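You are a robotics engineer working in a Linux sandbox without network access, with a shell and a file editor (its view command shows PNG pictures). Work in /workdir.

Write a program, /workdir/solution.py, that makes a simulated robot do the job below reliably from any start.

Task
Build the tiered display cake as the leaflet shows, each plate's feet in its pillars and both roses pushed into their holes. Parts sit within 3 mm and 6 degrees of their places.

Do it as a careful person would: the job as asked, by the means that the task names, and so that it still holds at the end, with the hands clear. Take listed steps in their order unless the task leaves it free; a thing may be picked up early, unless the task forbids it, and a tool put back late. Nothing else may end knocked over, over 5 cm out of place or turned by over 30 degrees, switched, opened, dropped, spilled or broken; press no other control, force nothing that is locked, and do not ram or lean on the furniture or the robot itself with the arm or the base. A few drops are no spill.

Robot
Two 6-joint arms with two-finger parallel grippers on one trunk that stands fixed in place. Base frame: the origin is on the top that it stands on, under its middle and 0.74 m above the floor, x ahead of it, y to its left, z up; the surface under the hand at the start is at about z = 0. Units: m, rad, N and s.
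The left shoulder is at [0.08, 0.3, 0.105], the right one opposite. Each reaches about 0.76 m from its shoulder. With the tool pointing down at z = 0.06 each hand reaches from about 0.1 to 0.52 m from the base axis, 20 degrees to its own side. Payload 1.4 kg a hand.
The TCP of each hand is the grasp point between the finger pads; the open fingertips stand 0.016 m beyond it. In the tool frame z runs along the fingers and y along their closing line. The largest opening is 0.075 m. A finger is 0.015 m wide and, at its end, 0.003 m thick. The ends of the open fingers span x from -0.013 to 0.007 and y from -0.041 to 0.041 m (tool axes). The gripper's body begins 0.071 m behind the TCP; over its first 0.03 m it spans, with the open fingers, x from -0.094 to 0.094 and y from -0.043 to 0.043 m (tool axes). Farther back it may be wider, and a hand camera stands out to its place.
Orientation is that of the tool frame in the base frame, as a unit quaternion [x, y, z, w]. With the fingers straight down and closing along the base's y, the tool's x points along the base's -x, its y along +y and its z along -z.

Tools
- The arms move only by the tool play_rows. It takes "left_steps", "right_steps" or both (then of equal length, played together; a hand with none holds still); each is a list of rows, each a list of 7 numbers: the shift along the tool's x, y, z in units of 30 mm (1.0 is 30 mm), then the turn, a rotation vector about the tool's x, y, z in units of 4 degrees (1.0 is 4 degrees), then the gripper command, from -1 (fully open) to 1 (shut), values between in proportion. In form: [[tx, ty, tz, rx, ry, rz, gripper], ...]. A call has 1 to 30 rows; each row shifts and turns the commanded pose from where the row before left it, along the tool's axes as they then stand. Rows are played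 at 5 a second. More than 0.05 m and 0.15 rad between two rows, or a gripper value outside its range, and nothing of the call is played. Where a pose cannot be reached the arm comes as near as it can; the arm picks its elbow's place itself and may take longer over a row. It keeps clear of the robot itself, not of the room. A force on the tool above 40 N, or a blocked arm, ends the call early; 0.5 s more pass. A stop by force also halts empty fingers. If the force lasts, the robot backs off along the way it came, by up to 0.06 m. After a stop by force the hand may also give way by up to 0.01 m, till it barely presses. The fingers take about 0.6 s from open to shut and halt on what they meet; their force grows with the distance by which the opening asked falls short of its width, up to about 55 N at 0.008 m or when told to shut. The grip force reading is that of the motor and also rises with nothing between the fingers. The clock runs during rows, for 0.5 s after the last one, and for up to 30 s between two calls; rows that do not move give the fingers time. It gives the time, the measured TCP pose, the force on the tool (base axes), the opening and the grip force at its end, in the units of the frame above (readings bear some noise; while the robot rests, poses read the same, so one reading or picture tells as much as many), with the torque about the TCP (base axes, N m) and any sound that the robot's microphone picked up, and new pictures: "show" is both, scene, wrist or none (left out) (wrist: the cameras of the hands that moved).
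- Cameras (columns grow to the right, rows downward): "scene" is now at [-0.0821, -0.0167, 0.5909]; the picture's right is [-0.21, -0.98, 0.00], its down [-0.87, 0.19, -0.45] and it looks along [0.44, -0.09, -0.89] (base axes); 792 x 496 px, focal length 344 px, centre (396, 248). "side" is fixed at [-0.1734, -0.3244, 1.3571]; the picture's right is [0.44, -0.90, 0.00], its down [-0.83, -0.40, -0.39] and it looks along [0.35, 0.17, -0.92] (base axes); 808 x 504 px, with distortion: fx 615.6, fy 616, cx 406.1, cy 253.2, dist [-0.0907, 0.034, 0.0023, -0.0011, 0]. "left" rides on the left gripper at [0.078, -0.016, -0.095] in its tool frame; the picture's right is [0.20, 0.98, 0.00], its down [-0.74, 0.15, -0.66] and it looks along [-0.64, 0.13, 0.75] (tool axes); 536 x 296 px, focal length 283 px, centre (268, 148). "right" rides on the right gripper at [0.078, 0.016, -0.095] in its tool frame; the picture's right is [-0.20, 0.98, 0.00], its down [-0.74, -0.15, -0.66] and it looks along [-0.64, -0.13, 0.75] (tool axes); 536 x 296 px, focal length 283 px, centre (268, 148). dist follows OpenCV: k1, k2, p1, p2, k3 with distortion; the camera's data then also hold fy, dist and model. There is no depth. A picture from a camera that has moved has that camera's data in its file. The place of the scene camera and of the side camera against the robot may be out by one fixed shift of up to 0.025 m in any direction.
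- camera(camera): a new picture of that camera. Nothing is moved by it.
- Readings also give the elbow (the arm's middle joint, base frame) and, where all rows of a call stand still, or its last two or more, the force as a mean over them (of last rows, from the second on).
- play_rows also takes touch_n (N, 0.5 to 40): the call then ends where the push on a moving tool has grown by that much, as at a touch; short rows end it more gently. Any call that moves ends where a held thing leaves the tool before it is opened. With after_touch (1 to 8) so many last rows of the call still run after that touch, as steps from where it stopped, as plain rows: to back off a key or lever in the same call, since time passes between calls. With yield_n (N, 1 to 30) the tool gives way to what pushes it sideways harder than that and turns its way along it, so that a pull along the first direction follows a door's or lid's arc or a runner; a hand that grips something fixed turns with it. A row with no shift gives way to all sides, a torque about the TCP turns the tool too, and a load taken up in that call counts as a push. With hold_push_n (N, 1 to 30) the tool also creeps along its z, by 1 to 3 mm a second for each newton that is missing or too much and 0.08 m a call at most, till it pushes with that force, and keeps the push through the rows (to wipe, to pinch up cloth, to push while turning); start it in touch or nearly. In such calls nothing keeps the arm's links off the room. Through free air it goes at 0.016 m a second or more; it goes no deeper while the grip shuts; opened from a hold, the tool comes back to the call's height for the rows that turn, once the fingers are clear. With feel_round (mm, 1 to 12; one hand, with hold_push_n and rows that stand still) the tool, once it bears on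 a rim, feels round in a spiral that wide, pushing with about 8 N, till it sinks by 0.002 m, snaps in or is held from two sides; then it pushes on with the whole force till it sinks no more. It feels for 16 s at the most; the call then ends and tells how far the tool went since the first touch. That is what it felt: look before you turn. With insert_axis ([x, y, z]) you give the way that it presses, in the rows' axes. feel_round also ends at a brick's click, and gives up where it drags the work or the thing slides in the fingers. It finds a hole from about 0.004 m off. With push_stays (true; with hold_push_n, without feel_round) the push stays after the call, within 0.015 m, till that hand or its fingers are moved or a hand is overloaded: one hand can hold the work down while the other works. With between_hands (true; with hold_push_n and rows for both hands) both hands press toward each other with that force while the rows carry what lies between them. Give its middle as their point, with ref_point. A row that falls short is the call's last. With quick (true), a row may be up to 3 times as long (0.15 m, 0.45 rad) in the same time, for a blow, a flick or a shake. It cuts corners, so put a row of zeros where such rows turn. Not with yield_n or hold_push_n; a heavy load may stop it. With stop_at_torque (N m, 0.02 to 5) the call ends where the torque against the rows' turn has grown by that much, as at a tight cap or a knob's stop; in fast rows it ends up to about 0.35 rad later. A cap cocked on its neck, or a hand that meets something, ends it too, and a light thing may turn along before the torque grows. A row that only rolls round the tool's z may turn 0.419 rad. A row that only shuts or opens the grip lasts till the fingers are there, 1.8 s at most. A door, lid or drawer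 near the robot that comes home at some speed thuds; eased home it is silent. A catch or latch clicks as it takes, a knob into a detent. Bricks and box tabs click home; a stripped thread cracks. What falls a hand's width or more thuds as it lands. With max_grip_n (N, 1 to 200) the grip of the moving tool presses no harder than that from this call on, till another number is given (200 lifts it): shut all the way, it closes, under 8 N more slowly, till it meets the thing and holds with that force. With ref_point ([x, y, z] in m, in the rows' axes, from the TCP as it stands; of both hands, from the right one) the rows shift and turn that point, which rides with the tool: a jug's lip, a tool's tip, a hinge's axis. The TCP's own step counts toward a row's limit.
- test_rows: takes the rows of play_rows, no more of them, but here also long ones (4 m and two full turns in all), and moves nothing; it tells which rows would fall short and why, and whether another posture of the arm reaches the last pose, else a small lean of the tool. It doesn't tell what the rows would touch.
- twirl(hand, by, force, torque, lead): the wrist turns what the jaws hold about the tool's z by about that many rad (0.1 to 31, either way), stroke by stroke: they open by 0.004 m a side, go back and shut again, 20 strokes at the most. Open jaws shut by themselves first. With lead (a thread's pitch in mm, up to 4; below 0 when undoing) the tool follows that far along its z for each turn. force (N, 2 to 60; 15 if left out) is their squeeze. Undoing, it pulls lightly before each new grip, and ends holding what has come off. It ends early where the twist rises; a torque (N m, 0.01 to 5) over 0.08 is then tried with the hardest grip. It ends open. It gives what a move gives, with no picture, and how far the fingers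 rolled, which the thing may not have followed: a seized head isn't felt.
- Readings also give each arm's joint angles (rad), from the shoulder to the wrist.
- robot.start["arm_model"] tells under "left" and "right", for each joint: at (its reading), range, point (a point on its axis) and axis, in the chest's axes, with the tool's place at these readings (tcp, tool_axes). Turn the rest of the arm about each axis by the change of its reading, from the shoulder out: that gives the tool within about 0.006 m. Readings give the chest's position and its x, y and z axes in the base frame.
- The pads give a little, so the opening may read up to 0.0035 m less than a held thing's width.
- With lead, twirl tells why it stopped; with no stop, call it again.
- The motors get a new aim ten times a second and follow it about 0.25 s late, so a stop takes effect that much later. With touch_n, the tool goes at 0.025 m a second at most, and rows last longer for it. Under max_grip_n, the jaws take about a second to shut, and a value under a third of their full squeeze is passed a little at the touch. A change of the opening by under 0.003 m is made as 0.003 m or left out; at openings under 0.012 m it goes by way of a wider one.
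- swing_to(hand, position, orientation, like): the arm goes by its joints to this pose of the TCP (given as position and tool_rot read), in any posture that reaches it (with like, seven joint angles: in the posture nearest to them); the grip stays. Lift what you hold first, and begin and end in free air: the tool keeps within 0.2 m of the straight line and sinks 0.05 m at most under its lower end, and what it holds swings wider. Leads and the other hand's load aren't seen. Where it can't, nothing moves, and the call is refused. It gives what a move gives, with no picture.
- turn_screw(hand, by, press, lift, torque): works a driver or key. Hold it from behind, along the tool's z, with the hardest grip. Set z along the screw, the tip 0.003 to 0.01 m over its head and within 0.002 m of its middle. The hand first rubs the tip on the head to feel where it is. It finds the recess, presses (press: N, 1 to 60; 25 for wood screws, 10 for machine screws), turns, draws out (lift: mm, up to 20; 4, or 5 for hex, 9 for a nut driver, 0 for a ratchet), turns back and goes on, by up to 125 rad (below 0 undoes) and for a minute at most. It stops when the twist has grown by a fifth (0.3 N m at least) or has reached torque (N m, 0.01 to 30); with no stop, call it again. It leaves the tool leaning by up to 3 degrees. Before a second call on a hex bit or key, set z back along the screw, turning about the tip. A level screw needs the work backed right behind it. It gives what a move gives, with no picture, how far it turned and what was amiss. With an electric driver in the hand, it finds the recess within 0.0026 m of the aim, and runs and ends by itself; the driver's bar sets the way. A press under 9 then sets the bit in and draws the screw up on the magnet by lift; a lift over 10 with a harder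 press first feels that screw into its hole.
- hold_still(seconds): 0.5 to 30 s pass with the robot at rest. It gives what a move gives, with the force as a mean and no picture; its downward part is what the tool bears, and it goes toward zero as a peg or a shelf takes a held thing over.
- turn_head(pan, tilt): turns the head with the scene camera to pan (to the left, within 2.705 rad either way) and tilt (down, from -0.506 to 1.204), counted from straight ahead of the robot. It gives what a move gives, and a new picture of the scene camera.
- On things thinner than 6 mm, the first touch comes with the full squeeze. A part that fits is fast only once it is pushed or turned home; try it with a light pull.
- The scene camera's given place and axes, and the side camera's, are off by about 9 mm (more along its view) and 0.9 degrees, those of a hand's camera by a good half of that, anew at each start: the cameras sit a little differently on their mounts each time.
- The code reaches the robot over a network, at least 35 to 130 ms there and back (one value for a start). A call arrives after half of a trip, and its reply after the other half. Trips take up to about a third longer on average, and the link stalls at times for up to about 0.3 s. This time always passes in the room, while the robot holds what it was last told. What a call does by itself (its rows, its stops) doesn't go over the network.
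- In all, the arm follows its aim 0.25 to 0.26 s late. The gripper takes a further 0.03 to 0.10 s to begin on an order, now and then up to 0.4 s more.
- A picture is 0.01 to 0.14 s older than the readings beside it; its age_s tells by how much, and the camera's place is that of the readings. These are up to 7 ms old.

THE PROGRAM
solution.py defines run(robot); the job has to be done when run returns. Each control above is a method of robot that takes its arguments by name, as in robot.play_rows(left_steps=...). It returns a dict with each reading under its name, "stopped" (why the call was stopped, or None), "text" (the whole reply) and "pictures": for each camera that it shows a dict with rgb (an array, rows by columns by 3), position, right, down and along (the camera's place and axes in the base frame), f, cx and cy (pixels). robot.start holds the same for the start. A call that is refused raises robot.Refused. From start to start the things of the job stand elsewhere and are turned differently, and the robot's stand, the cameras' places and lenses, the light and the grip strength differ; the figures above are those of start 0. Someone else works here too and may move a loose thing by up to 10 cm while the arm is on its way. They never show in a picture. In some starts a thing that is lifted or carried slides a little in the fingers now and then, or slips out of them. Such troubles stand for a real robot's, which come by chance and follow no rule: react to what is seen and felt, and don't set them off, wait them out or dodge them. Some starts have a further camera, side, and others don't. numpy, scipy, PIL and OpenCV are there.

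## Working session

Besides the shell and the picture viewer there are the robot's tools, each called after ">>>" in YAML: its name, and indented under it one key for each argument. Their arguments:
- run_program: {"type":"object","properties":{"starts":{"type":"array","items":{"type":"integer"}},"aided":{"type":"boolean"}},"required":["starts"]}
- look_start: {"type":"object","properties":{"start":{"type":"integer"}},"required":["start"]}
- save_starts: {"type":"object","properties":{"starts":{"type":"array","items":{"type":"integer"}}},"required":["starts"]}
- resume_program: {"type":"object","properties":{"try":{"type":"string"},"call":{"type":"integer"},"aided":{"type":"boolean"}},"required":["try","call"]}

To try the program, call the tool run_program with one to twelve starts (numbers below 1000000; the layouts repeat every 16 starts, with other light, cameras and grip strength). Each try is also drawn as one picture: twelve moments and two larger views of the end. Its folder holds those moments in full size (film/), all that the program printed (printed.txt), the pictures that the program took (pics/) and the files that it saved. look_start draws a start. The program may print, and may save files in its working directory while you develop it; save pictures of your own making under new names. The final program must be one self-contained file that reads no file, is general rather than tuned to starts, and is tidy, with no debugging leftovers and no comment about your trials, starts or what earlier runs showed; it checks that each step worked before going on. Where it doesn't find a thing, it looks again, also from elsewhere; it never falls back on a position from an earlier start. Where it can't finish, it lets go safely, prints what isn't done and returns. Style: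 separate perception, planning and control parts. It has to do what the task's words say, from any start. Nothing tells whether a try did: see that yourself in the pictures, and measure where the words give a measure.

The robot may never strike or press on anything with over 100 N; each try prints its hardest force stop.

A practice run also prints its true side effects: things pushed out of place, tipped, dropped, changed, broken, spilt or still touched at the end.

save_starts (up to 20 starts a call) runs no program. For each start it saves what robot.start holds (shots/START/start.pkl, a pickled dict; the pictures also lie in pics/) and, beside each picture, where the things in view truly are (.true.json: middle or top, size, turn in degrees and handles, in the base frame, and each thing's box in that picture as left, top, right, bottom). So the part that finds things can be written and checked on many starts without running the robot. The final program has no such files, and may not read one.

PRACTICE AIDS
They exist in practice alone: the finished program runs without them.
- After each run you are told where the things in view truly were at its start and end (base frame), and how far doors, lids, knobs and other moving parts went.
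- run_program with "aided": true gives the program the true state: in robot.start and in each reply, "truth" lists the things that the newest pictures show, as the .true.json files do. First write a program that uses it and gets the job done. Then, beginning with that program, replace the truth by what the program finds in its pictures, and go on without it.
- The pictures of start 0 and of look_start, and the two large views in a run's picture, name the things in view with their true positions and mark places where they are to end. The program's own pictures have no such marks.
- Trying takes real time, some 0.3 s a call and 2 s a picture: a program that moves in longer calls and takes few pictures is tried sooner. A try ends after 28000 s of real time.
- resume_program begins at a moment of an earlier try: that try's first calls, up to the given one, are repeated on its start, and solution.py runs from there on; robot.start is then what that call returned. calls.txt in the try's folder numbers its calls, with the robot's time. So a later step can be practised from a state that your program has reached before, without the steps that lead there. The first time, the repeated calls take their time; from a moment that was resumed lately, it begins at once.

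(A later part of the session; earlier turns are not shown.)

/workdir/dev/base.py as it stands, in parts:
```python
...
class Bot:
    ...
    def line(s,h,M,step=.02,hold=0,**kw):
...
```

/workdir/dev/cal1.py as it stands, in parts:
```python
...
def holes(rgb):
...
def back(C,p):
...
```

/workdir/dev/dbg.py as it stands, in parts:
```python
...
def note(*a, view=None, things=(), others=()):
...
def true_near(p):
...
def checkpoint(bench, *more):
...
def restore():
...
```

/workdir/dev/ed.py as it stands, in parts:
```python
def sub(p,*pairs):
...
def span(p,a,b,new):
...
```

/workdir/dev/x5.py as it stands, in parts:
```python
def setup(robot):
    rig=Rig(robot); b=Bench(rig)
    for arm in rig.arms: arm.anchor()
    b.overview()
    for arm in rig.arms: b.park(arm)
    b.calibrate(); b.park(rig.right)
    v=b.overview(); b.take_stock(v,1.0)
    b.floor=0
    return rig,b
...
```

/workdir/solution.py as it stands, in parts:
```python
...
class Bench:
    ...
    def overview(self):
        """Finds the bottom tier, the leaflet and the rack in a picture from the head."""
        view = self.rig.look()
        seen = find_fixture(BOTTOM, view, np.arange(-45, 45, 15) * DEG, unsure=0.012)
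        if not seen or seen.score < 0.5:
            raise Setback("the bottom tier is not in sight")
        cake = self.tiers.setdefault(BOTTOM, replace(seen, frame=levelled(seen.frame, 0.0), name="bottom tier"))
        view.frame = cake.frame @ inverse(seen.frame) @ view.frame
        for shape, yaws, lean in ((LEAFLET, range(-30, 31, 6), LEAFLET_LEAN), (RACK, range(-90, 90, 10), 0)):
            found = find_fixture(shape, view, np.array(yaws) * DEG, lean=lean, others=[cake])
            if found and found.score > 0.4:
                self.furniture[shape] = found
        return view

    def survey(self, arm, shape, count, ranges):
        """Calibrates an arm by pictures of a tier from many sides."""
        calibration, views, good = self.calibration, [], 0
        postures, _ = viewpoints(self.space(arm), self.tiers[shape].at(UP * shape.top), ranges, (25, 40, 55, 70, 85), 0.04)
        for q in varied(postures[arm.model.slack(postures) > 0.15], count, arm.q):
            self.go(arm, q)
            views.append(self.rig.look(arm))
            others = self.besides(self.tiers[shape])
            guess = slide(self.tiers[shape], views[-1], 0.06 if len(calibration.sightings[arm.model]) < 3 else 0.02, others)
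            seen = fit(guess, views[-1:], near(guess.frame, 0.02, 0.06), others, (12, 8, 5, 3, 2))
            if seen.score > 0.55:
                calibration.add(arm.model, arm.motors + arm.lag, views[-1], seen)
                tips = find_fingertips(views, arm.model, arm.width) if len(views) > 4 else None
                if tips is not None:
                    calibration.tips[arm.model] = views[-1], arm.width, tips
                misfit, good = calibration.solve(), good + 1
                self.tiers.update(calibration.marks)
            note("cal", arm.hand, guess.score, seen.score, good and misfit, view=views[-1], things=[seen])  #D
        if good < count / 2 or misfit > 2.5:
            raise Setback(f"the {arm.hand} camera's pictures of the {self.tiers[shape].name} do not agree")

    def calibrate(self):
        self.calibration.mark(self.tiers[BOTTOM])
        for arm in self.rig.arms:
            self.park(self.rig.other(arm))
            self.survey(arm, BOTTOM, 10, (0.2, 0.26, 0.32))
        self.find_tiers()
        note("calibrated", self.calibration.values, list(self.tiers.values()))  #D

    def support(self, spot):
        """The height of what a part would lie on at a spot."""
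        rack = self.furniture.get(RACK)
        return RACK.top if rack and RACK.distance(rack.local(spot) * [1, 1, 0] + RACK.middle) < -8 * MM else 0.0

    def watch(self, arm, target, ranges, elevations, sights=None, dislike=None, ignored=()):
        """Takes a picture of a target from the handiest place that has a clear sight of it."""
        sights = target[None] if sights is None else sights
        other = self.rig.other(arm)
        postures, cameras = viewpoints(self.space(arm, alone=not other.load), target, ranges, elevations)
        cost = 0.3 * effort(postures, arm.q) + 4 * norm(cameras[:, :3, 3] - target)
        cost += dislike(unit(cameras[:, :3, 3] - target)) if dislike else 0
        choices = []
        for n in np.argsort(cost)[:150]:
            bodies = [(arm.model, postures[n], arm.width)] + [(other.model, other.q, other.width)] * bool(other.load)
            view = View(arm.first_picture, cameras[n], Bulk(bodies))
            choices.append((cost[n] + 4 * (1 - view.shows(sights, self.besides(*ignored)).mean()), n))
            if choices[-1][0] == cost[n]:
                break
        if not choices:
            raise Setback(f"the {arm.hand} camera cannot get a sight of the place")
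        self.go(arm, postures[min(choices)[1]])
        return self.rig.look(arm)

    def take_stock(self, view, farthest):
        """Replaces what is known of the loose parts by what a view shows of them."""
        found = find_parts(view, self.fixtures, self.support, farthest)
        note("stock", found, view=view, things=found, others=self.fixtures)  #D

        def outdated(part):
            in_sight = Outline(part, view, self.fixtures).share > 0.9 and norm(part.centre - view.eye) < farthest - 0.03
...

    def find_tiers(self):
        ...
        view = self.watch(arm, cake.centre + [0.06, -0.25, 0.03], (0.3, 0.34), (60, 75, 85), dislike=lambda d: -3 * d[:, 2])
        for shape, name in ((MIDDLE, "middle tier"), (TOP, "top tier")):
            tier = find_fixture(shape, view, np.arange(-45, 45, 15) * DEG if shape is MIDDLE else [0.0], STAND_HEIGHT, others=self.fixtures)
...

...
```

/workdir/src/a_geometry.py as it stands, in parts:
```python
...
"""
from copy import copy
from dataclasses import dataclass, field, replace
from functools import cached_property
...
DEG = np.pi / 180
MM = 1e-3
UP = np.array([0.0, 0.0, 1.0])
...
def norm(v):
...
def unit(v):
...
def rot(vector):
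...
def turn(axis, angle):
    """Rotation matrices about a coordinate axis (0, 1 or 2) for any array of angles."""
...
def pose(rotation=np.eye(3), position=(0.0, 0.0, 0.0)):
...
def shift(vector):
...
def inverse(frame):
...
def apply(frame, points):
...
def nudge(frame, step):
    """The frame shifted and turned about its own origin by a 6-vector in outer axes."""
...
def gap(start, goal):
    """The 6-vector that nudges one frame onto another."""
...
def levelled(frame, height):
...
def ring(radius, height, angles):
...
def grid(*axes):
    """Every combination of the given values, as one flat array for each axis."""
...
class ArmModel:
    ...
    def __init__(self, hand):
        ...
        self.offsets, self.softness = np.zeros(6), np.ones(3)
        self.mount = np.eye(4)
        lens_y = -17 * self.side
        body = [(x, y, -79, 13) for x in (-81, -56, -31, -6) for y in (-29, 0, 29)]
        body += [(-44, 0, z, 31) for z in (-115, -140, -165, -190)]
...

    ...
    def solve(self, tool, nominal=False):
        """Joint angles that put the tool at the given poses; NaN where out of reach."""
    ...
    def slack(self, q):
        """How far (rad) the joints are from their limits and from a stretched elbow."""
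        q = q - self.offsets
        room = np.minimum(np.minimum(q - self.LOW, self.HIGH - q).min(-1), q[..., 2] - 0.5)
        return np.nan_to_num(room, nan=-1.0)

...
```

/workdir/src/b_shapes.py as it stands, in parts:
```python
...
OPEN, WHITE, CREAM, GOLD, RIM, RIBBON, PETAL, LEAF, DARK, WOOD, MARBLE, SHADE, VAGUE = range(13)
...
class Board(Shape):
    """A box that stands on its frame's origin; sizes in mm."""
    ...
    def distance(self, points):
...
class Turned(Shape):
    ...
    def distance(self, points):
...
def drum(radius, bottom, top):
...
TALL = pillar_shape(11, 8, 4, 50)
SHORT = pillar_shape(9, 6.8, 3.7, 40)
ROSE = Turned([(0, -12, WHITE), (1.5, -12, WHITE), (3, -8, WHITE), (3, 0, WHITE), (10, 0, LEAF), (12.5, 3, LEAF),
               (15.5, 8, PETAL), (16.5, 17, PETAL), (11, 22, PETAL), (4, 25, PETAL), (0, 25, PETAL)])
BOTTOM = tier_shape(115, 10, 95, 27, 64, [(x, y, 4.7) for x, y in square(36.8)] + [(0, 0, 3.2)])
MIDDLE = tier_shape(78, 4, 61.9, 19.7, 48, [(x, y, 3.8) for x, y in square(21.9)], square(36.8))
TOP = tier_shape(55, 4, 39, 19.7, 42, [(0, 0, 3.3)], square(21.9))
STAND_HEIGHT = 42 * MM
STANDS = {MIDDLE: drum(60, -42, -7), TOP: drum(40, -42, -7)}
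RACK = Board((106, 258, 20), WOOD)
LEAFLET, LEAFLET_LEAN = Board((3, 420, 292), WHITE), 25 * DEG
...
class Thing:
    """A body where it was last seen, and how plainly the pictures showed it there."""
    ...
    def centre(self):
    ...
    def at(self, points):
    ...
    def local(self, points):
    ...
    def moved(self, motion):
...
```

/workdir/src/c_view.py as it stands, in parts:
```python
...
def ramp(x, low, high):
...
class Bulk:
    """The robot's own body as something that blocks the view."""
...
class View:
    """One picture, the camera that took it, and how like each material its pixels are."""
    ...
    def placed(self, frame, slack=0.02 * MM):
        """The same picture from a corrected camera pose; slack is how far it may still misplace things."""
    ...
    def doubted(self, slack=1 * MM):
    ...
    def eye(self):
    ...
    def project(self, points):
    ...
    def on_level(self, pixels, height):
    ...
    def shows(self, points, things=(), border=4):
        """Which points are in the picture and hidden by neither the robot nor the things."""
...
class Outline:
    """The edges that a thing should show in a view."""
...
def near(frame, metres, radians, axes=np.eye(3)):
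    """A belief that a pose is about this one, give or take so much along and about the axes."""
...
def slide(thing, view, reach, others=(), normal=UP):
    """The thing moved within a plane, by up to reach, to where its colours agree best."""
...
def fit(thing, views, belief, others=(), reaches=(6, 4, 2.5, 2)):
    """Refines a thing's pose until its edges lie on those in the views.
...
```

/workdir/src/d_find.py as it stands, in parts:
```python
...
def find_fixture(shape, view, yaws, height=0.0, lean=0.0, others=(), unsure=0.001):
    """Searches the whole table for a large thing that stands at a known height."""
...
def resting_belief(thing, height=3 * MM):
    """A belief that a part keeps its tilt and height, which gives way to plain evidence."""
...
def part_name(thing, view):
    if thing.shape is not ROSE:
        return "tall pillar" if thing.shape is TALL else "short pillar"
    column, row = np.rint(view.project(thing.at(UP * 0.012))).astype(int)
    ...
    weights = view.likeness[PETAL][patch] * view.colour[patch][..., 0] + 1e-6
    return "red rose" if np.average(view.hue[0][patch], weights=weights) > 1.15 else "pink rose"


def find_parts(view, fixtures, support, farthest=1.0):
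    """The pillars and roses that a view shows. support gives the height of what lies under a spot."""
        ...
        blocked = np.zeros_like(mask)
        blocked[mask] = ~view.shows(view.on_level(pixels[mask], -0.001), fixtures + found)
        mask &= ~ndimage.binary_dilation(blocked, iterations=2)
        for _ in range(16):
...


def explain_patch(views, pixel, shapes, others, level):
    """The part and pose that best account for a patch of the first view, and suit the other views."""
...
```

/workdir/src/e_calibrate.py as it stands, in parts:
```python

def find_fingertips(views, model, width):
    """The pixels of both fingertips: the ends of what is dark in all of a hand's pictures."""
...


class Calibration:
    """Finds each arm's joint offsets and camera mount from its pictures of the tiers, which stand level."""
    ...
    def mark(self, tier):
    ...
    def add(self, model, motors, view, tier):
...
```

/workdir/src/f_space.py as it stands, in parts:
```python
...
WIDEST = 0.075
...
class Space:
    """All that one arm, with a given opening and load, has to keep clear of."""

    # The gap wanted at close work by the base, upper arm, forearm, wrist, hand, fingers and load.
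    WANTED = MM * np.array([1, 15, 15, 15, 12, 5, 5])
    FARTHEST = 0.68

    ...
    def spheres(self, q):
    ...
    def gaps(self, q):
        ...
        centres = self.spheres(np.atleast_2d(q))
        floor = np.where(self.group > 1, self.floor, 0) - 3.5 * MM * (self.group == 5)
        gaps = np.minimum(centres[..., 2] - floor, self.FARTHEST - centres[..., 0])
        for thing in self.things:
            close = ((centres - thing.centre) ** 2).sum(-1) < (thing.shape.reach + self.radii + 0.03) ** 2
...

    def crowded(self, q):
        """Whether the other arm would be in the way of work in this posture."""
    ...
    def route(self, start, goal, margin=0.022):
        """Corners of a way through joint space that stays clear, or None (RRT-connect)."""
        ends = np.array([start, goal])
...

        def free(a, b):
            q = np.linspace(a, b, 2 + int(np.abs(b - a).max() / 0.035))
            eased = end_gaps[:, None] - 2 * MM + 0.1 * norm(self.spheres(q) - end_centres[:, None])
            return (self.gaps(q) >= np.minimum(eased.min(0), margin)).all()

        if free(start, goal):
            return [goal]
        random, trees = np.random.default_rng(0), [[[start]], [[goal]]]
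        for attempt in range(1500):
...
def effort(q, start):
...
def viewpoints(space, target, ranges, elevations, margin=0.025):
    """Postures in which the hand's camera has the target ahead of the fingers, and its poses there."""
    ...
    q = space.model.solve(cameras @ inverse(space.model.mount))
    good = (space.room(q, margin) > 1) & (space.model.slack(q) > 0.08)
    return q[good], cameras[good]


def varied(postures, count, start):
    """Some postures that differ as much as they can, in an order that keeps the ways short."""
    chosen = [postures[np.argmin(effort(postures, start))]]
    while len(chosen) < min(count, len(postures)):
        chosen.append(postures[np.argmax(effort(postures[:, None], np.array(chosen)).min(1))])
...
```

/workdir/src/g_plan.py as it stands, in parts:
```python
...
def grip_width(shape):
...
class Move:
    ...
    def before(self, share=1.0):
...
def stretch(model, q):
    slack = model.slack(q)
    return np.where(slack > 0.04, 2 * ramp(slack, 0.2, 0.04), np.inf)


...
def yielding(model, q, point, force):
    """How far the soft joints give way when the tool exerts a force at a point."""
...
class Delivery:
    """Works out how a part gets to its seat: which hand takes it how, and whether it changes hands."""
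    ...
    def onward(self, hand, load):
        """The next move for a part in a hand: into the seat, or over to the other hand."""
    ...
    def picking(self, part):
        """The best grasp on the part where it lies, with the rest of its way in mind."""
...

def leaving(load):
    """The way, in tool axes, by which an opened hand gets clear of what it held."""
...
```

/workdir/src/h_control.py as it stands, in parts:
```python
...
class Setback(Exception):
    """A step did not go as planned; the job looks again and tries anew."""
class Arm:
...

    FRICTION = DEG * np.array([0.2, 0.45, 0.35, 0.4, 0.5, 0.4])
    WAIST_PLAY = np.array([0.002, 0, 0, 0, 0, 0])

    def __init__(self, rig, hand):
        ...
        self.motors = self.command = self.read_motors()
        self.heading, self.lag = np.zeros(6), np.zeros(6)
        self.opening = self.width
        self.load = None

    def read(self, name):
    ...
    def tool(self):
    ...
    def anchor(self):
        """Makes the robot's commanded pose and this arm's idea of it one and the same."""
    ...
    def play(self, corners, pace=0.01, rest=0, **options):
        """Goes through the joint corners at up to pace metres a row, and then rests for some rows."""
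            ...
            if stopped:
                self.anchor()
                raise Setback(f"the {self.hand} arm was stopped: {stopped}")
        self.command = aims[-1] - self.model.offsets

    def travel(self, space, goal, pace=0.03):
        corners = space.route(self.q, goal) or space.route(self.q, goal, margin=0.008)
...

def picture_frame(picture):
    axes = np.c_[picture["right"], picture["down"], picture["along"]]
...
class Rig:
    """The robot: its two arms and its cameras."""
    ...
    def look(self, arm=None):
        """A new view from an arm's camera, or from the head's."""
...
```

```bash
cd /workdir && cat > /tmp/e.py <<'E'
exec(open('/workdir/dev/ed.py').read())
sub('src/b_shapes.py',
("STANDS = {MIDDLE: drum(60, -42, -7), TOP: drum(40, -42, -7)}\n",
 "STANDS = {MIDDLE: drum(57, -42, -7), TOP: drum(38, -42, -7)}\nBRACKETS = {MIDDLE: Board((22, 164, 7), VAGUE), TOP: Board((22, 124, 7), VAGUE)}\nWEIGHTS = {MIDDLE: 3.5, TOP: 1.5}\n"))
sub('src/a_geometry.py',
("        self.mount = np.eye(4)\n","        self.mount = np.eye(4)\n        self.shunned = []\n"),
('''        """How far (rad) the joints are from their limits and from a stretched elbow."""
        q = q - self.offsets
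        room = np.minimum(np.minimum(q - self.LOW, self.HIGH - q).min(-1), q[..., 2] - 0.5)
''','''        """How far (rad) the joints are from their limits, a stretched elbow and postures that proved blocked."""
        motors = q - self.offsets
        room = np.minimum(np.minimum(motors - self.LOW, self.HIGH - motors).min(-1), motors[..., 2] - 0.5)
        for posture in self.shunned:
            room = np.minimum(room, 0.045 + 0.5 * norm(q - posture) ** 2)
'''))
sub('src/f_space.py',
("    WANTED = MM * np.array([1, 15, 15, 15, 12, 5, 5])","    WANTED = MM * np.array([1, 22, 22, 20, 12, 5, 5])"),
('''        floor = np.where(self.group > 1, self.floor, 0) - 3.5 * MM * (self.group == 5)
        gaps = np.minimum(centres[..., 2] - floor, self.FARTHEST - centres[..., 0])
''','''        gaps = np.minimum(centres[..., 2] + 3.5 * MM * (self.group == 5), self.FARTHEST - centres[..., 0])
'''),
('''        """Corners of a way through joint space that stays clear, or None (RRT-connect)."""''',
 '''        """Corners of a way through joint space that stays clear and above the floor, or None (RRT-connect).

        Near its ends the way may be as tight as they are.
        """'''),
('''            eased = end_gaps[:, None] - 2 * MM + 0.1 * norm(self.spheres(q) - end_centres[:, None])
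            return (self.gaps(q) >= np.minimum(eased.min(0), margin)).all()
''','''            centres = self.spheres(q)
            gone = norm(centres - end_centres[:, None])
            lowest = np.minimum((end_centres[:, None, :, 2] - 3 * MM + 0.15 * gone).min(0), self.floor + self.radii)
            return ((centres[..., 2] >= lowest)[:, self.group > 2].all()
                    and (self.gaps(q) >= np.minimum((end_gaps[:, None] - 2 * MM + 0.1 * gone).min(0), margin)).all())
'''),
("np.random.default_rng(0), [[[start]]","np.random.default_rng(len(self.model.shunned)), [[[start]]"),
("    chosen = [postures[np.argmin(effort(postures, start))]]\n","    chosen = list(postures[np.argsort(effort(postures, start))[:1]])\n"),
)
sub('src/g_plan.py',("np.where(slack > 0.04, 2 * ramp(slack, 0.2, 0.04), np.inf)","np.where(slack > 0.04, 2 * ramp(slack, 0.2, 0.04) + 4 * ramp(slack, 0.08, 0.04), np.inf)"))
sub('src/h_control.py',
("        self.heading, self.lag = np.zeros(6), np.zeros(6)\n","        self.heading, self.lag, self.lead = np.zeros((3, 6))\n"),
("        self.load = None\n","        self.load, self.weight = None, 0.0\n"),
('''                self.anchor()
                raise Setback(f"the {self.hand} arm was stopped: {stopped}")''','''                self.anchor()
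                raise Setback(f"the {self.hand} arm's move ended early: {stopped}")'''))
span('src/h_control.py','    def travel(self','def picture_frame','''    def aim_for(self, q, force=0.0):
        """The command that holds the arm in a posture while its load bears down on something with a force."""
        if not self.load:
            return q + self.lead
        point = apply(self.model.tool(q), self.load.centre[None])[..., 0, :]
        return q + self.lead + yielding(self.model, q, point, (self.weight - force) * UP)

    def learn_lead(self):
        """Notes how far the command is ahead of the arm, which must be at rest in free air."""
        self.lead = np.clip(self.lead + self.aim - self.aim_for(self.q), -5 * self.FRICTION, 5 * self.FRICTION)

    def travel(self, space, goal, pace=0.03):
        corners = space.route(self.q, goal) or space.route(self.q, goal, margin=0.008)
        if not corners:
            raise Setback(f"the {self.hand} arm has no clear way")
        eased, self.lead = [], self.USUAL_LEAD
        for start, end in zip([self.q] + corners, corners):
            share = min(0.2, 0.03 / max(np.abs(end - start).max(), 1e-6))
            eased += [start + k * (end - start) for k in (share, 0.5, 1 - 2 * share, 1 - 0.5 * share, 1)]
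        self.play(self.aim_for(np.array(eased)), pace, rest=1)
        self.learn_lead()

    def glide(self, goal, pace=0.008):
        """Moves the tool along a straight line. Friction changes sides in the joints that turn back."""
        start = self.tool
        way = gap(start, goal)
        count = 1 + int(max(norm(way[:3]), norm(way[3:]) / 4) / pace)
        q = self.model.solve(np.array([nudge(start, way * n / count) for n in range(1, count + 1)]))
        if not (self.model.slack(q) > -0.02).all():
            raise Setback(f"a straight move of the {self.hand} arm leaves its reach")
        turning_back = np.clip((self.q - q) * self.heading, 0, self.FRICTION)
        self.play(self.aim_for(q) - self.heading * turning_back, 1.5 * pace, rest=1)

    def settle(self, goal, tolerance=0.5 * MM, point=np.zeros(3)):
        """Corrects the command until the tool, and above all a point on it, rests at the goal."""
        q = self.model.solve(goal)
        for gain in (1.0, 0.9, 0.7, 0.6, 0.5, 0.5):
            miss = gap(self.tool @ shift(point), goal @ shift(point))
            if not (tolerance < max(norm(miss[:3]), norm(miss[3:]) / 20) < 0.025 and np.isfinite(q).all()):
                break
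            change = np.where(np.abs(q - self.q) > 0.03 * DEG, q - self.q, 0)
            self.play([self.aim + gain * (change - self.heading * self.FRICTION * (change * self.heading < 0))], rest=1)
        self.learn_lead()

    def reach(self, goal, pace=0.008, **settling):
        self.glide(goal, pace)
        self.settle(goal, **settling)

    def press(self, goal, force):
        """Pushes the load straight down with a force, on the upright line through the goal."""
        q = self.model.solve(shift(UP * (self.tool[2, 3] - goal[2, 3] - 1 * MM)) @ goal)
        self.play([self.aim_for(q if np.isfinite(q).all() else self.q, force)], rest=2)

    def bear(self, weight):
        """Takes the load's weight over, or hands it back, without moving."""
        self.weight = weight
        self.play([self.aim_for(self.q)], rest=1)

    def open(self, width=WIDEST):
        self.opening, self.load, self.weight = width, None, 0.0
        if abs(self.width - width) > 2 * MM:
            self.play([], rest=2, max_grip_n=200)

    def grip(self, force):
        self.opening = 0.0
        self.play([], rest=4, max_grip_n=force)

    def feel(self):  #D
        self.play([], rest=3)  #D
        return self.read("mean force")  #D


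''')
sub('src/h_control.py',("    WAIST_PLAY =","    USUAL_LEAD = DEG * np.array([0, -0.3, -0.4, -0.3, 0, 0])\n    WAIST_PLAY ="))
sub('src/d_find.py',("        blocked[mask] = ~view.shows(view.on_level(pixels[mask], -0.001), fixtures + found)\n",
"        blocked[mask] = ~view.shows(view.on_level(pixels[mask], -0.001), [t for t in fixtures if t.shape is not RACK] + found)\n"))
E
python3 /tmp/e.py
cat > src/i_scene.py <<'E'


# ======================================================================================
# The job
# ======================================================================================

class Bench:
    """Keeps track of what is where, by taking the cameras to where they see it."""

    def __init__(self, rig):
        self.rig = rig
        self.calibration = Calibration([arm.model for arm in rig.arms])
        self.tiers, self.furniture = {}, {}
        self.loose, self.seated = [], []
        self.floor, self.head = 0.12, None

    @property
    def fixtures(self):
        return list(self.tiers.values()) + list(self.furniture.values()) + self.seated

    @property
    def things(self):
        return self.fixtures + self.loose

    def besides(self, *ignored):
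        return [thing for thing in self.things if thing not in ignored]

    def forget(self, part):
        self.loose = [other for other in self.loose if other is not part]
        self.tiers.pop(part.shape, None)

    def revise(self, old, new):
        self.forget(old)
        if new.shape in STANDS:
            self.tiers[new.shape] = new
        else:
            self.loose.append(new)
        return new

    def support(self, spot):
        """The height of what a part would lie on at a spot."""
        rack = self.furniture.get(RACK)
        return RACK.top if rack and RACK.distance(rack.local(spot) * [1, 1, 0] + RACK.middle) < -8 * MM else 0.0

    # ---- Getting about ----

    @staticmethod
    def bulk_of(arm, drops=(0.0,)):
        space = Space(arm.model, [], None, arm.width, arm.load)
        return np.concatenate([space.spheres(arm.q) - drop * UP for drop in drops]), np.tile(space.radii, len(drops))

    def space(self, arm, other_arm=None):
        return Space(arm.model, self.things, other_arm, arm.width, arm.load, self.floor)

    def go(self, arm, q):
        other = self.rig.other(arm)
        if not other.load and self.space(arm, self.bulk_of(other)).crowded(q):
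            self.park(other)
        try:
            arm.travel(self.space(arm, self.bulk_of(other)), q, 0.012 if arm.weight else 0.03)
        except Setback:
            arm.model.shunned.append(q)
            raise

    def park(self, arm):
        side = arm.model.side
        q = arm.model.solve(pose(turn(2, 0.3 * side) @ turn(1, 135 * DEG), [0.25, 0.38 * side, 0.27]), nominal=True)
        if effort(arm.q, q) > 0.05:
            arm.travel(self.space(arm, self.bulk_of(self.rig.other(arm))), q)

    def watch(self, arm, target, ranges, elevations, sights=None, dislike=None, ignored=()):
        """Takes a picture of a target from the handiest place that has a clear sight of it."""
        sights = target[None] if sights is None else sights
        other = self.rig.other(arm)
        arm.open()
        postures, cameras = viewpoints(self.space(arm, other.load and self.bulk_of(other, (0, 0.035))), target, ranges, elevations)
        cost = 0.3 * effort(postures, arm.q) + 4 * norm(cameras[:, :3, 3] - target)
        cost += dislike(unit(cameras[:, :3, 3] - target)) if dislike else 0
        choices = []
        for n in np.argsort(cost)[:150]:
            bodies = [(arm.model, postures[n], arm.width)] + [(other.model, other.q, other.width)] * bool(other.load)
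            view = View(arm.first_picture, cameras[n], Bulk(bodies))
            choices.append((cost[n] + 4 * (1 - view.shows(sights, self.besides(*ignored)).mean()), n))
            if choices[-1][0] == cost[n]:
                break
        if not choices:
            raise Setback(f"the {arm.hand} camera cannot get a sight of the place")
        self.go(arm, postures[min(choices)[1]])
        return self.rig.look(arm)

    def look_down(self, spot, ranges):
        arm = self.rig.left if spot[1] > 0 else self.rig.right
        return arm, self.watch(arm, spot, ranges, (45, 60, 75, 85), dislike=lambda d: -4 * d[:, 2], ignored=self.things)

    # ---- Getting to know the place ----

    def explore(self):
        for arm in self.rig.arms:
            arm.anchor()
        self.overview()
        self.calibration.mark(self.tiers[BOTTOM])
        self.park(self.rig.left)
        for arm in self.rig.arms:
            self.park(self.rig.other(arm))
            self.survey(arm, BOTTOM, 10, (0.2, 0.26, 0.32))
        self.find_tiers()
        note("calibrated", self.calibration.values, list(self.tiers.values()))  #D
        self.park(self.rig.right)
        self.overview()
        self.floor = 0.075

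    def overview(self):
        """Finds the bottom tier, the leaflet and the rack in a picture from the head."""
        view = self.rig.look()
        seen = find_fixture(BOTTOM, view, np.arange(-45, 45, 15) * DEG, unsure=0.012)
        if not seen or seen.score < 0.5:
            raise Setback("the bottom tier is not in sight")
        cake = self.tiers.setdefault(BOTTOM, replace(seen, frame=levelled(seen.frame, 0.0), name="bottom tier"))
        view.frame = self.head = cake.frame @ inverse(seen.frame) @ view.frame
        for shape, yaws, lean in ((LEAFLET, range(-30, 31, 6), LEAFLET_LEAN), (RACK, range(-90, 90, 10), 0)):
            found = find_fixture(shape, view, np.array(yaws) * DEG, lean=lean, others=[cake])
            if found and found.score > 0.4:
                self.furniture[shape] = found
        note("overview", seen, list(self.furniture.values()))  #D

    def survey(self, arm, shape, count, ranges):
        """Calibrates an arm by pictures of a tier from many sides."""
        calibration, views, good = self.calibration, [], 0
        postures, _ = viewpoints(self.space(arm), self.tiers[shape].at(UP * shape.top), ranges, (25, 40, 55, 70, 85), 0.06)
        for q in varied(postures[arm.model.slack(postures) > 0.15], count, arm.q):
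            self.go(arm, q)
            views.append(self.rig.look(arm))
            others = self.besides(self.tiers[shape])
            guess = slide(self.tiers[shape], views[-1], 0.06 if len(calibration.sightings[arm.model]) < 3 else 0.02, others)
            seen = fit(guess, views[-1:], near(guess.frame, 0.02, 0.06), others, (12, 8, 5, 3, 2))
            if seen.score > 0.55:
                calibration.add(arm.model, arm.motors + arm.lag, views[-1], seen)
                tips = find_fingertips(views, arm.model, arm.width) if len(views) > 4 else None
                if tips is not None:
                    calibration.tips[arm.model] = views[-1], arm.width, tips
                misfit, good = calibration.solve(), good + 1
                self.tiers.update(calibration.marks)
            note("cal", arm.hand, guess.score, seen.score, good and misfit, view=views[-1], things=[seen])  #D
        if good < count / 2 or misfit > 2.5:
            raise Setback(f"the {arm.hand} camera's pictures of the {self.tiers[shape].name} do not agree")

    def find_tiers(self):
        cake = self.tiers[BOTTOM]
        arm, view = self.look_down(cake.centre + [0.06, -0.25, 0.03], (0.3, 0.34))
        for shape, name in ((MIDDLE, "middle tier"), (TOP, "top tier")):
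            tier = find_fixture(shape, view, np.arange(-45, 45, 15) * DEG if shape is MIDDLE else [0.0], STAND_HEIGHT, others=self.fixtures)
            note("tier", tier, view=view, things=[tier])  #D
            self.tiers[shape] = replace(tier, name=name, frame=levelled(tier.frame, STAND_HEIGHT))
            self.calibration.mark(self.tiers[shape])
        for shape in STANDS:
            self.survey(arm, shape, 3, (0.19, 0.24))
        for shape in STANDS:
            self.furniture[STANDS[shape]] = Thing(STANDS[shape], self.tiers[shape].frame)
            self.furniture[BRACKETS[shape]] = Thing(BRACKETS[shape], shift(self.tiers[shape].centre * [1, 1, 0]))

    # ---- Finding parts ----

    def take_stock(self, view, farthest):
        """Replaces what is known of the loose parts by what a view shows of them."""
        found = find_parts(view, self.fixtures, self.support, farthest)
        note("stock", found, view=view, things=found, others=self.fixtures)  #D

        def outdated(part):
            in_sight = Outline(part, view, self.fixtures).share > 0.9 and norm(part.centre - view.eye) < farthest - 0.03
            return in_sight or any(norm(part.centre - new.centre) < 0.03 and (new.shape is ROSE) == (part.shape is ROSE)
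                                   for new in found)
        self.loose = [part for part in self.loose if not outdated(part)] + found
        return found

    def search(self, names):
        """Looks over the table, with the head and then with the hands, until these loose parts are known."""
        def all_known():
            return not Counter(names) - Counter(part.name for part in self.loose)

        for arm in self.rig.arms:
            self.park(arm)
        self.take_stock(self.rig.look().placed(self.head), 1.0)
        for y, x in zip(*grid([0.42, 0.2, -0.02, -0.24, -0.46], [0.17, 0.42])):
            if all_known():
                break
            with suppress(Setback):
                self.take_stock(self.look_down(np.array([x, y, 0.0]), (0.3, 0.34, 0.4))[1], 0.5)

    def locate(self, name, passed_over=0):
        """A loose part of this name, freshly seen from above and from the side, and those views."""
        if not any(part.name == name for part in self.loose):
            self.search([name])
        known = sorted((part for part in self.loose if part.name == name),
                       key=lambda part: -min(other.shape.distance(other.local(part.centre)) for other in self.besides(part)))
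        if not known:
            raise Setback(f"no {name} is in sight")
        rough = known[passed_over % len(known)]
        arm, above = self.look_down(rough.centre, (0.21, 0.25, 0.3))
        self.forget(rough)
        part = min((part for part in self.take_stock(above, 0.37) if part.name == name),
                   key=lambda part: norm(part.centre - rough.centre), default=None)
        if not part:
            raise Setback(f"the {name} is not where it was")
        aside = self.watch(arm, part.centre, (0.16, 0.2, 0.25), (30, 42, 55), ignored=[part],
                           dislike=lambda d: 3 * d @ unit(above.eye - part.centre))
        views = [above.doubted(), aside.doubted()]
        seen = explain_patch(views, above.project(part.centre), [part.shape], self.besides(part), self.support(part.centre))
        note("located", part, seen, true_near(seen.centre), view=views, things=[seen], others=self.besides(part))  #D
        if seen.score < 0.35:
            raise Setback(f"two pictures of the {name} do not agree")
        return self.revise(part, replace(seen, name=name)), views

    def locate_tier(self, shape):
        rough = self.tiers[shape]
        _, view = self.look_down(rough.centre, (0.22, 0.26, 0.3))
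        others = self.besides(rough)
        guess = slide(rough, view, 0.02, others)
        seen = fit(guess, [view], near(guess.frame, [0.01, 0.01, 1 * MM], [0.005, 0.005, 0.1]), others, (10, 6, 4, 2.5, 2))
        note("tier located", seen, true_near(seen.centre), view=view, things=[seen], others=others)  #D
        if seen.score < 0.5:
            raise Setback(f"the {rough.name} is not where it was")
        seen = self.revise(rough, replace(seen, frame=levelled(seen.frame, STAND_HEIGHT)))
        self.take_stock(view, 0.4)
        return seen, [view]

    def anchored(self, view, tier):
        """The view with its camera's pose corrected by what it shows of a tier that is in place."""
        others = self.besides(tier) + [arm.held for arm in self.rig.arms if arm.load]
        seen = fit(tier, [view], near(tier.frame, 1.5 * MM, 0.4 * DEG), others)
        note("anchor", seen.score, gap(tier.frame, seen.frame) * ([1e3] * 3 + [57.3] * 3))  #D
        return view.placed(tier.frame @ inverse(seen.frame) @ view.frame, 0.3 * MM) if seen.score > 0.4 else view.doubted()
E
cat > src/j_job.py <<'E'


@dataclass(eq=False)
class Step:
    """One part, the tier that carries it, and its place on that tier."""
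    name: str
    shape: Turned
    base: Turned
    place: np.ndarray


FAR_FIRST = [3, 0, 2, 1]
LEAFLET_STEPS = [
    Step("pink rose", ROSE, BOTTOM, BOTTOM.holes[4]),
    *(Step("tall pillar", TALL, BOTTOM, hole) for hole in BOTTOM.holes[FAR_FIRST]),
    Step("middle tier", MIDDLE, BOTTOM, UP * (BOTTOM.top + TALL.top)),
    *(Step("short pillar", SHORT, MIDDLE, hole) for hole in MIDDLE.holes[FAR_FIRST]),
    Step("top tier", TOP, MIDDLE, UP * (MIDDLE.top + SHORT.top)),
    Step("red rose", ROSE, TOP, TOP.holes[0])]


class Fitting:
    """Carries out one step: takes the part, brings it over its seat, sets it in and checks it."""

    def __init__(self, bench, step):
        self.bench, self.rig, self.step = bench, bench.rig, step
        self.name, self.shape, self.is_tier = step.name, step.shape, step.shape in STANDS
        self.base = bench.tiers[step.base]
        self.seat = self.base.frame @ shift(step.place)
        self.passed_over = 0

    def space_for(self, hand, width, load=None, ignored=()):
        return Space(self.rig.arm(hand).model, self.bench.besides(*ignored), None, width, load)

    def carry_out(self):
        for _ in range(4):
            try:
                delivery = Delivery(self.shape, self.seat, self.space_for)
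                arm = next((arm for arm in self.rig.arms if arm.load), None) or self.pick(delivery)
                arm = self.bring(arm, delivery)
                self.set_in(arm)
                self.check(self.rig.other(arm))
                return
            except Setback as setback:
                print(f"{self.name}: {setback}")
                note("SETBACK", setback)  #D
                for arm in self.rig.arms:
                    if not self.holds(arm):
                        arm.open(max(arm.width, grip_width(self.shape) + 10 * MM))
        raise Setback(f"the {self.name} could not be put in place")

    def holds(self, arm):
        narrowest = 1.5 * MM if self.is_tier else 0.5 * grip_width(self.shape)
        return bool(arm.load) and narrowest < arm.width < grip_width(self.shape) + 4 * MM

    def make_sure_of(self, arm):
        if not self.holds(arm):
            raise Setback(f"it is not in the {arm.hand} hand")

    def approach(self, move, share=1.0):
        arm = self.rig.arm(move.hand)
        if not arm.load:
            arm.open(move.opening)
        self.bench.go(arm, arm.model.solve(move.before(share)))
        arm.settle(move.before(share), 1.5 * MM)
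        return arm

    def close_on(self, arm, move, part):
        arm.reach(move.before(0.5), tolerance=1 * MM)
        arm.reach(move.tool, tolerance=0.8 * MM)
        note("closing", gap(arm.tool, move.tool) * ([1e3] * 3 + [57.3] * 3))  #D
        arm.grip(200 if self.is_tier else 30)
        arm.load = part.moved(inverse(arm.tool))
        if not self.is_tier:
            arm.load = between_pads(arm.load)
        note("gripped", arm.width)  #D
        self.make_sure_of(arm)

    def pick(self, delivery):
        bench = self.bench
        part, views = bench.locate_tier(self.shape) if self.is_tier else bench.locate(self.name, self.passed_over)
        move = delivery.picking(part)
        if not move:
            self.passed_over += 1
            raise Setback("no hand can take it where it lies")
        note("pick", move.hand, move.cost, move.opening, move.tool[:3, 2], (inverse(move.tool) @ part.frame)[:3, 2:].T.ravel())  #D
        arm = self.approach(move)
        if not self.is_tier:
            view, others = self.rig.look(arm), bench.besides(part)
            seen = fit(part, [view] + views, resting_belief(part), others)
            score = fit(seen, [view], near(seen.frame, 0.5 * MM, 1 * DEG), others, (2,)).score
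            note("hover", seen, score, true_near(seen.centre), view=view, things=[seen], others=others)  #D
            if score < 0.3 or norm(seen.centre - part.centre) > 6 * MM:
                raise Setback("it is no longer where it was")
            move.tool = seen.frame @ inverse(part.frame) @ move.tool
            part = bench.revise(part, seen)
        self.close_on(arm, move, part)
        bench.forget(part)
        if self.is_tier:
            arm.bear(WEIGHTS[self.shape])
            arm.reach(shift(0.025 * UP) @ move.tool, 0.004, tolerance=2 * MM)
        else:
            arm.glide(move.before())
            self.study_load(arm, [self.rig.look(arm)])
        return arm

    def study_load(self, arm, views):
        """Finds how the part lies in the hand."""
        self.make_sure_of(arm)
        seen = find_held(arm.held, arm.tool, views, self.bench.things)
        note("held", seen, gap(arm.held.frame, seen.frame) * ([1e3] * 3 + [57.3] * 3), true_near(seen.centre), view=views, things=[seen], others=self.bench.things)  #D
        if seen.score > 0.25:
            arm.load = seen.moved(inverse(arm.tool))

    def bring(self, arm, delivery):
        """Gets the part over its seat, in the sight of the other hand; gives the arm that then holds it."""
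        for _ in range(6):
            move, planned = delivery.onward(arm.hand, arm.load), arm.load
            if not move:
                break
            note("onward", move.hand, move.cost, move.offer is not None, move.tool[:3, 2], move.tool[:3, 3])  #D
            if move.offer is not None:
                arm = self.hand_over(arm, move)
                continue
            self.approach(move)
            self.make_sure_of(arm)
            self.study_load(arm, [self.bench.anchored(view, self.base) for view in self.views_of_load(arm)])
            change = gap(planned.frame, arm.load.frame)
            if norm(change[:3]) < 6 * MM and norm(change[3:]) < 6 * DEG:
                return arm
        raise Setback("there is no way to its seat")

    def views_of_load(self, arm):
        """Pictures of the held part from two sides; the other hand stays where it took the last."""
        held, observer, watch = arm.held, self.rig.other(arm), self.bench.watch
        if self.is_tier:
            first = watch(observer, held.at(-0.01 * UP), (0.2, 0.24, 0.28), (25, 35, 45), held.at(ring(self.shape.radius, 0, np.arange(6))))
            return [first, watch(observer, held.at(-0.02 * UP), (0.15, 0.18, 0.22, 0.26), (-5, 0, 5, 10, 17, 25), held.at(self.shape.feet - 7 * MM * UP),
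                                 lambda d: 6 * d[:, 2] + 2 * d @ unit(first.eye - held.centre))]
        own = self.rig.look(arm)
        sights = np.r_[held.at(np.linspace(self.shape.bottom, self.shape.top, 6)[:, None] * UP), [self.seat[:3, 3] + 5 * MM * UP]]
        return [own, watch(observer, held.at(-6 * MM * UP), (0.15, 0.18, 0.22, 0.27), (12, 22, 35), sights,
                           lambda d: 2 * np.abs(d @ unit(own.eye - held.centre)) - np.abs(d @ arm.tool[:3, 1]))]

    def hand_over(self, giver, move):
        self.bench.go(giver, giver.model.solve(move.offer))
        giver.settle(move.offer, 1.5 * MM)
        planned = giver.load.moved(move.offer)
        self.study_load(giver, [view.doubted() for view in self.views_of_load(giver)])
        change = gap(planned.frame, giver.held.frame)
        if norm(change[:3]) > 6 * MM or norm(change[3:]) > 6 * DEG:
            return giver
        grasp = inverse(planned.frame) @ move.tool
        move.tool = giver.held.frame @ grasp
        taker = self.approach(move, 1.3)
        if not self.is_tier:
            self.study_load(giver, [self.rig.look(taker), self.rig.look(giver).doubted()])
            move.tool = giver.held.frame @ grasp
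        self.close_on(taker, move, giver.held)
        if self.is_tier:
            taker.bear(giver.weight)
        self.let_go(giver, move.opening, giver.tool[:3, :3] @ leaving(giver.load) * 1.3)
        if not self.is_tier:
            self.study_load(taker, [self.rig.look(taker)])
        return taker

    @staticmethod
    def let_go(arm, opening, away):
        if arm.weight:
            arm.bear(0.0)
        start = arm.tool
        arm.open(opening)
        arm.glide(shift(away) @ start, 0.006)

    def set_in(self, arm):
        """Lowers the part into its seat, pushes it home and lets go."""
        tip, depth = arm.load.at(UP * self.shape.bottom), -self.shape.bottom
        cameras = [self.rig.other(arm)] + [arm] * (not self.is_tier)

        def goal(height=0.0):
            return shift(height * UP) @ seated_pose(arm.held, self.seat) @ inverse(arm.load.frame)

        def height():
            return arm.held.frame[2, 3] - self.seat[2, 3]

        arm.reach(goal(depth + 10 * MM), 0.005, point=tip, tolerance=1 * MM)
        for _ in range(3):
            arm.reach(goal(depth + 4 * MM), 0.004, point=tip)
            self.study_load(arm, [self.bench.anchored(self.rig.look(camera), self.base) for camera in cameras])
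            miss = gap(arm.tool @ shift(tip), goal(depth + 4 * MM) @ shift(tip))
            note("aimed", miss * ([1e3] * 3 + [57.3] * 3))  #D
            if norm(miss[:2]) < 1.2 * MM and norm(miss[3:]) < (1.2 if self.is_tier else 3) * DEG:
                break
        home = goal()
        arm.glide(home, 0.003)
        note("lowered", height(), gap(arm.tool, home) * ([1e3] * 3 + [57.3] * 3))  #D
        for force in (3, 5, 8, 12, 16, 20, 24, 28) if self.shape is ROSE else (2, 4, 6):
            if force > 8 and height() > depth - 2 * MM or height() < 0.5 * MM and force > 3:
                break
            arm.press(home, force)
            note("pressed", force, height(), gap(arm.tool, home) * ([1e3] * 3 + [57.3] * 3))  #D
        if height() > depth / 2:
            arm.glide(goal(0.035))
            raise Setback("it does not go into its seat")
        arm.press(arm.tool, arm.weight)
        away = arm.tool[:3, :3] @ leaving(arm.load) if self.is_tier else 0.035 * UP
        self.placed = replace(arm.held, frame=seated_pose(arm.held, self.seat))
        self.let_go(arm, grip_width(self.shape) + (14 if self.is_tier else 8) * MM, away)

    def check(self, observer):
        views = [self.bench.anchored(self.rig.look(camera), self.base) for camera in [observer] + [self.rig.other(observer)] * (not self.is_tier)]
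        seen = fit(self.placed, views, near(self.placed.frame, 2 * MM, 3 * DEG), self.bench.things)
        miss = gap(self.placed.frame, seen.frame)
        note("check", seen, miss * ([1e3] * 3 + [57.3] * 3), true_near(seen.centre), view=views, things=[seen], others=self.bench.things)  #D
        if self.is_tier:
            self.bench.tiers[self.shape] = replace(seen, frame=self.seat)
        else:
            self.bench.seated.append(self.placed)


def run(robot):
    bench = restore()  #D
    if not bench:  #D
        bench = Bench(Rig(robot))
        bench.explore()
        bench.search([step.name for step in LEAFLET_STEPS if step.shape not in STANDS])
        bench.done = 0
    for step in LEAFLET_STEPS[bench.done:]:
        checkpoint(bench, bench.done, step.name)  #D
        Fitting(bench, step).carry_out()
        bench.done += 1
    for arm in bench.rig.arms:
        bench.park(arm)
E
cat > /tmp/e.py <<'E'
exec(open('/workdir/dev/ed.py').read())
sub('src/a_geometry.py',("from copy import copy\n","from collections import Counter\nfrom contextlib import suppress\nfrom copy import copy\n"))
sub('src/d_find.py',("def find_fingertips(",'''def between_pads(load):
    """A small part as closing fingers leave it: centred between them, its axis in their plane."""
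    axis = unit(load.axis * [1, 0, 1])
    return replace(load, frame=pose(rot(np.cross(load.axis, axis)) @ load.frame[:3, :3], load.frame[:3, 3] * [1, 0, 1]))


def find_held(part, tool, views, others):
    """The pose of a part in a hand, where it may have slid or swivelled between the pads."""
    axes = tool[:3, :3]

    def refined(guess):
        if part.shape in STANDS:
            return fit(guess, views, near(guess.frame, 2 * MM, 2 * DEG), others, (12, 8, 5, 3, 2))
        return fit(guess, views, near(guess.frame, MM * np.array([2, 1.5, 2]), DEG * np.array([2, 4, 2]), axes), others, (8, 5, 3, 2))

    return refined(part)


def find_fingertips('''))
sub('src/g_plan.py',("def leaving(load):",'''def seated_pose(part, seat):
    """The pose in the seat that takes the least turning of the part."""
    if part.shape in STANDS:
        return min(seat @ pose(turn(2, np.arange(4) * np.pi / 2)), key=lambda frame: norm(gap(part.frame, frame)[3:]))
    tilt = np.arccos(np.clip(part.axis @ seat[:3, 2], -1, 1))
    return pose(rot(tilt * unit(np.cross(part.axis, seat[:3, 2]))) @ part.frame[:3, :3], seat[:3, 3])


def leaving(load):'''))
sub('src/f_space.py',('''    good = (space.room(q, margin) > 1) & (space.model.slack(q) > 0.08)
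''','''    good = (space.room(q, margin) > 1) & (space.model.slack(q) > 0.08)
    good[good] = (space.spheres(q[good])[..., 2] - space.radii)[:, space.group > 2].min(1) > space.floor
'''))
sub('src/i_scene.py',("(25, 40, 55, 70, 85), 0.06)","(25, 40, 55, 70, 85), 0.04)"),("self.floor, self.head = 0.12","self.floor, self.head = 0.135"))
E
python3 /tmp/e.py; python3 dev/build.py
```

```text
1906 linesTraceback (most recent call last):
  File "/tmp/e.py", line 3, in <module>
    sub('src/d_find.py',("def find_fingertips(",'''def between_pads(load):
    ~~~^^^^^^^^^^^^^^^^^^^^^^^^^^^^^^^^^^^^^^^^^^^^^^^^^^^^^^^^^^^^^^^^^^^
        """A small part as closing fingers leave it: centred between them, its axis in their plane."""
        ^^^^^^^^^^^^^^^^^^^^^^^^^^^^^^^^^^^^^^^^^^^^^^^^^^^^^^^^^^^^^^^^^^^^^^^^^^^^^^^^^^^^^^^^^^^^^^
    ...<15 lines>...
    
    
    def find_fingertips('''))
    ^^^^^^^^^^^^^^^^^^^^^^^^^
  File "<string>", line 4, in sub
AssertionError: ('/workdir/src/d_find.py', 'def find_fingertips(', 0)
```

>>> run_program:
  starts: [0]
  aided: true

```text
start 0: the program ran to its end; ended at 262 s after 102 calls; force stops 0; side effects: cake pink is still touched; picture: runs/017_start0/film.png
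truly, at the start (base frame, m): middle cake tier middle [0.29, -0.4, 0.063], turned -90.0 degrees; top cake tier middle [0.455, -0.405, 0.06], turned -90.0 degrees; tall pillar middle [0.188, 0.064, 0.032], turned -111.0 degrees; short pillar middle [0.136, -0.097, 0.009], turned 26.0 degrees; tall pillar middle [0.113, 0.194, 0.032], turned 49.0 degrees; short pillar middle [0.217, 0.174, 0.009], turned 101.0 degrees; tall pillar middle [0.445, 0.234, 0.032], turned -107.0 degrees; short pillar middle [0.495, -0.13, 0.009], turned -177.0 degrees; tall pillar middle [0.214, 0.11, 0.032], turned 165.0 degrees; short pillar middle [0.412, 0.027, 0.009], turned 133.0 degrees; pink sugar rose middle [0.467, -0.037, 0.019], turned 66.0 degrees; red sugar rose middle [0.439, 0.167, 0.019], turned 26.0 degrees; bottom cake tier middle [0.31, -0.15, 0.032], turned -90.0 degrees; leaflet middle [0.606, 0.101, 0.133], turned -89.0 degrees
truly, at the end (base frame, m): middle cake tier middle [0.286, -0.399, 0.063], turned -91.0 degrees; top cake tier middle [0.455, -0.405, 0.06], turned -90.0 degrees; tall pillar middle [0.188, 0.064, 0.032], turned -111.0 degrees; short pillar middle [0.136, -0.097, 0.009], turned 26.0 degrees; tall pillar middle [0.113, 0.194, 0.032], turned 49.0 degrees; short pillar middle [0.217, 0.174, 0.009], turned 101.0 degrees; tall pillar middle [0.445, 0.234, 0.032], turned -107.0 degrees; short pillar middle [0.495, -0.13, 0.009], turned -177.0 degrees; tall pillar middle [0.214, 0.11, 0.032], turned 165.0 degrees; short pillar middle [0.412, 0.027, 0.009], turned 133.0 degrees; pink sugar rose middle [0.468, -0.037, 0.019], turned 66.0 degrees; red sugar rose middle [0.439, 0.167, 0.019], turned 26.0 degrees; bottom cake tier middle [0.31,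 -0.15, 0.032], turned -90.0 degrees; leaflet middle [0.607, 0.101, 0.133], turned -89.0 degrees
le "solution.py", line 1835, in run
    Fitting(bench, step).carry_out()
    ~~~~~~~~~~~~~~~~~~~~~~~~~~~~~~^^
  File "solution.py", line 1644, in carry_out
    arm = next((arm for arm in self.rig.arms if arm.load), None) or self.pick(delivery)
                                                                    ~~~~~~~~~^^^^^^^^^^
  File "solution.py", line 1702, in pick
    self.close_on(arm, move, part)
    ~~~~~~~~~~~~~^^^^^^^^^^^^^^^^^
  File "solution.py", line 1680, in close_on
    arm.load = between_pads(arm.load)
               ^^^^^^^^^^^^
NameError: name 'between_pads' is not defined
```

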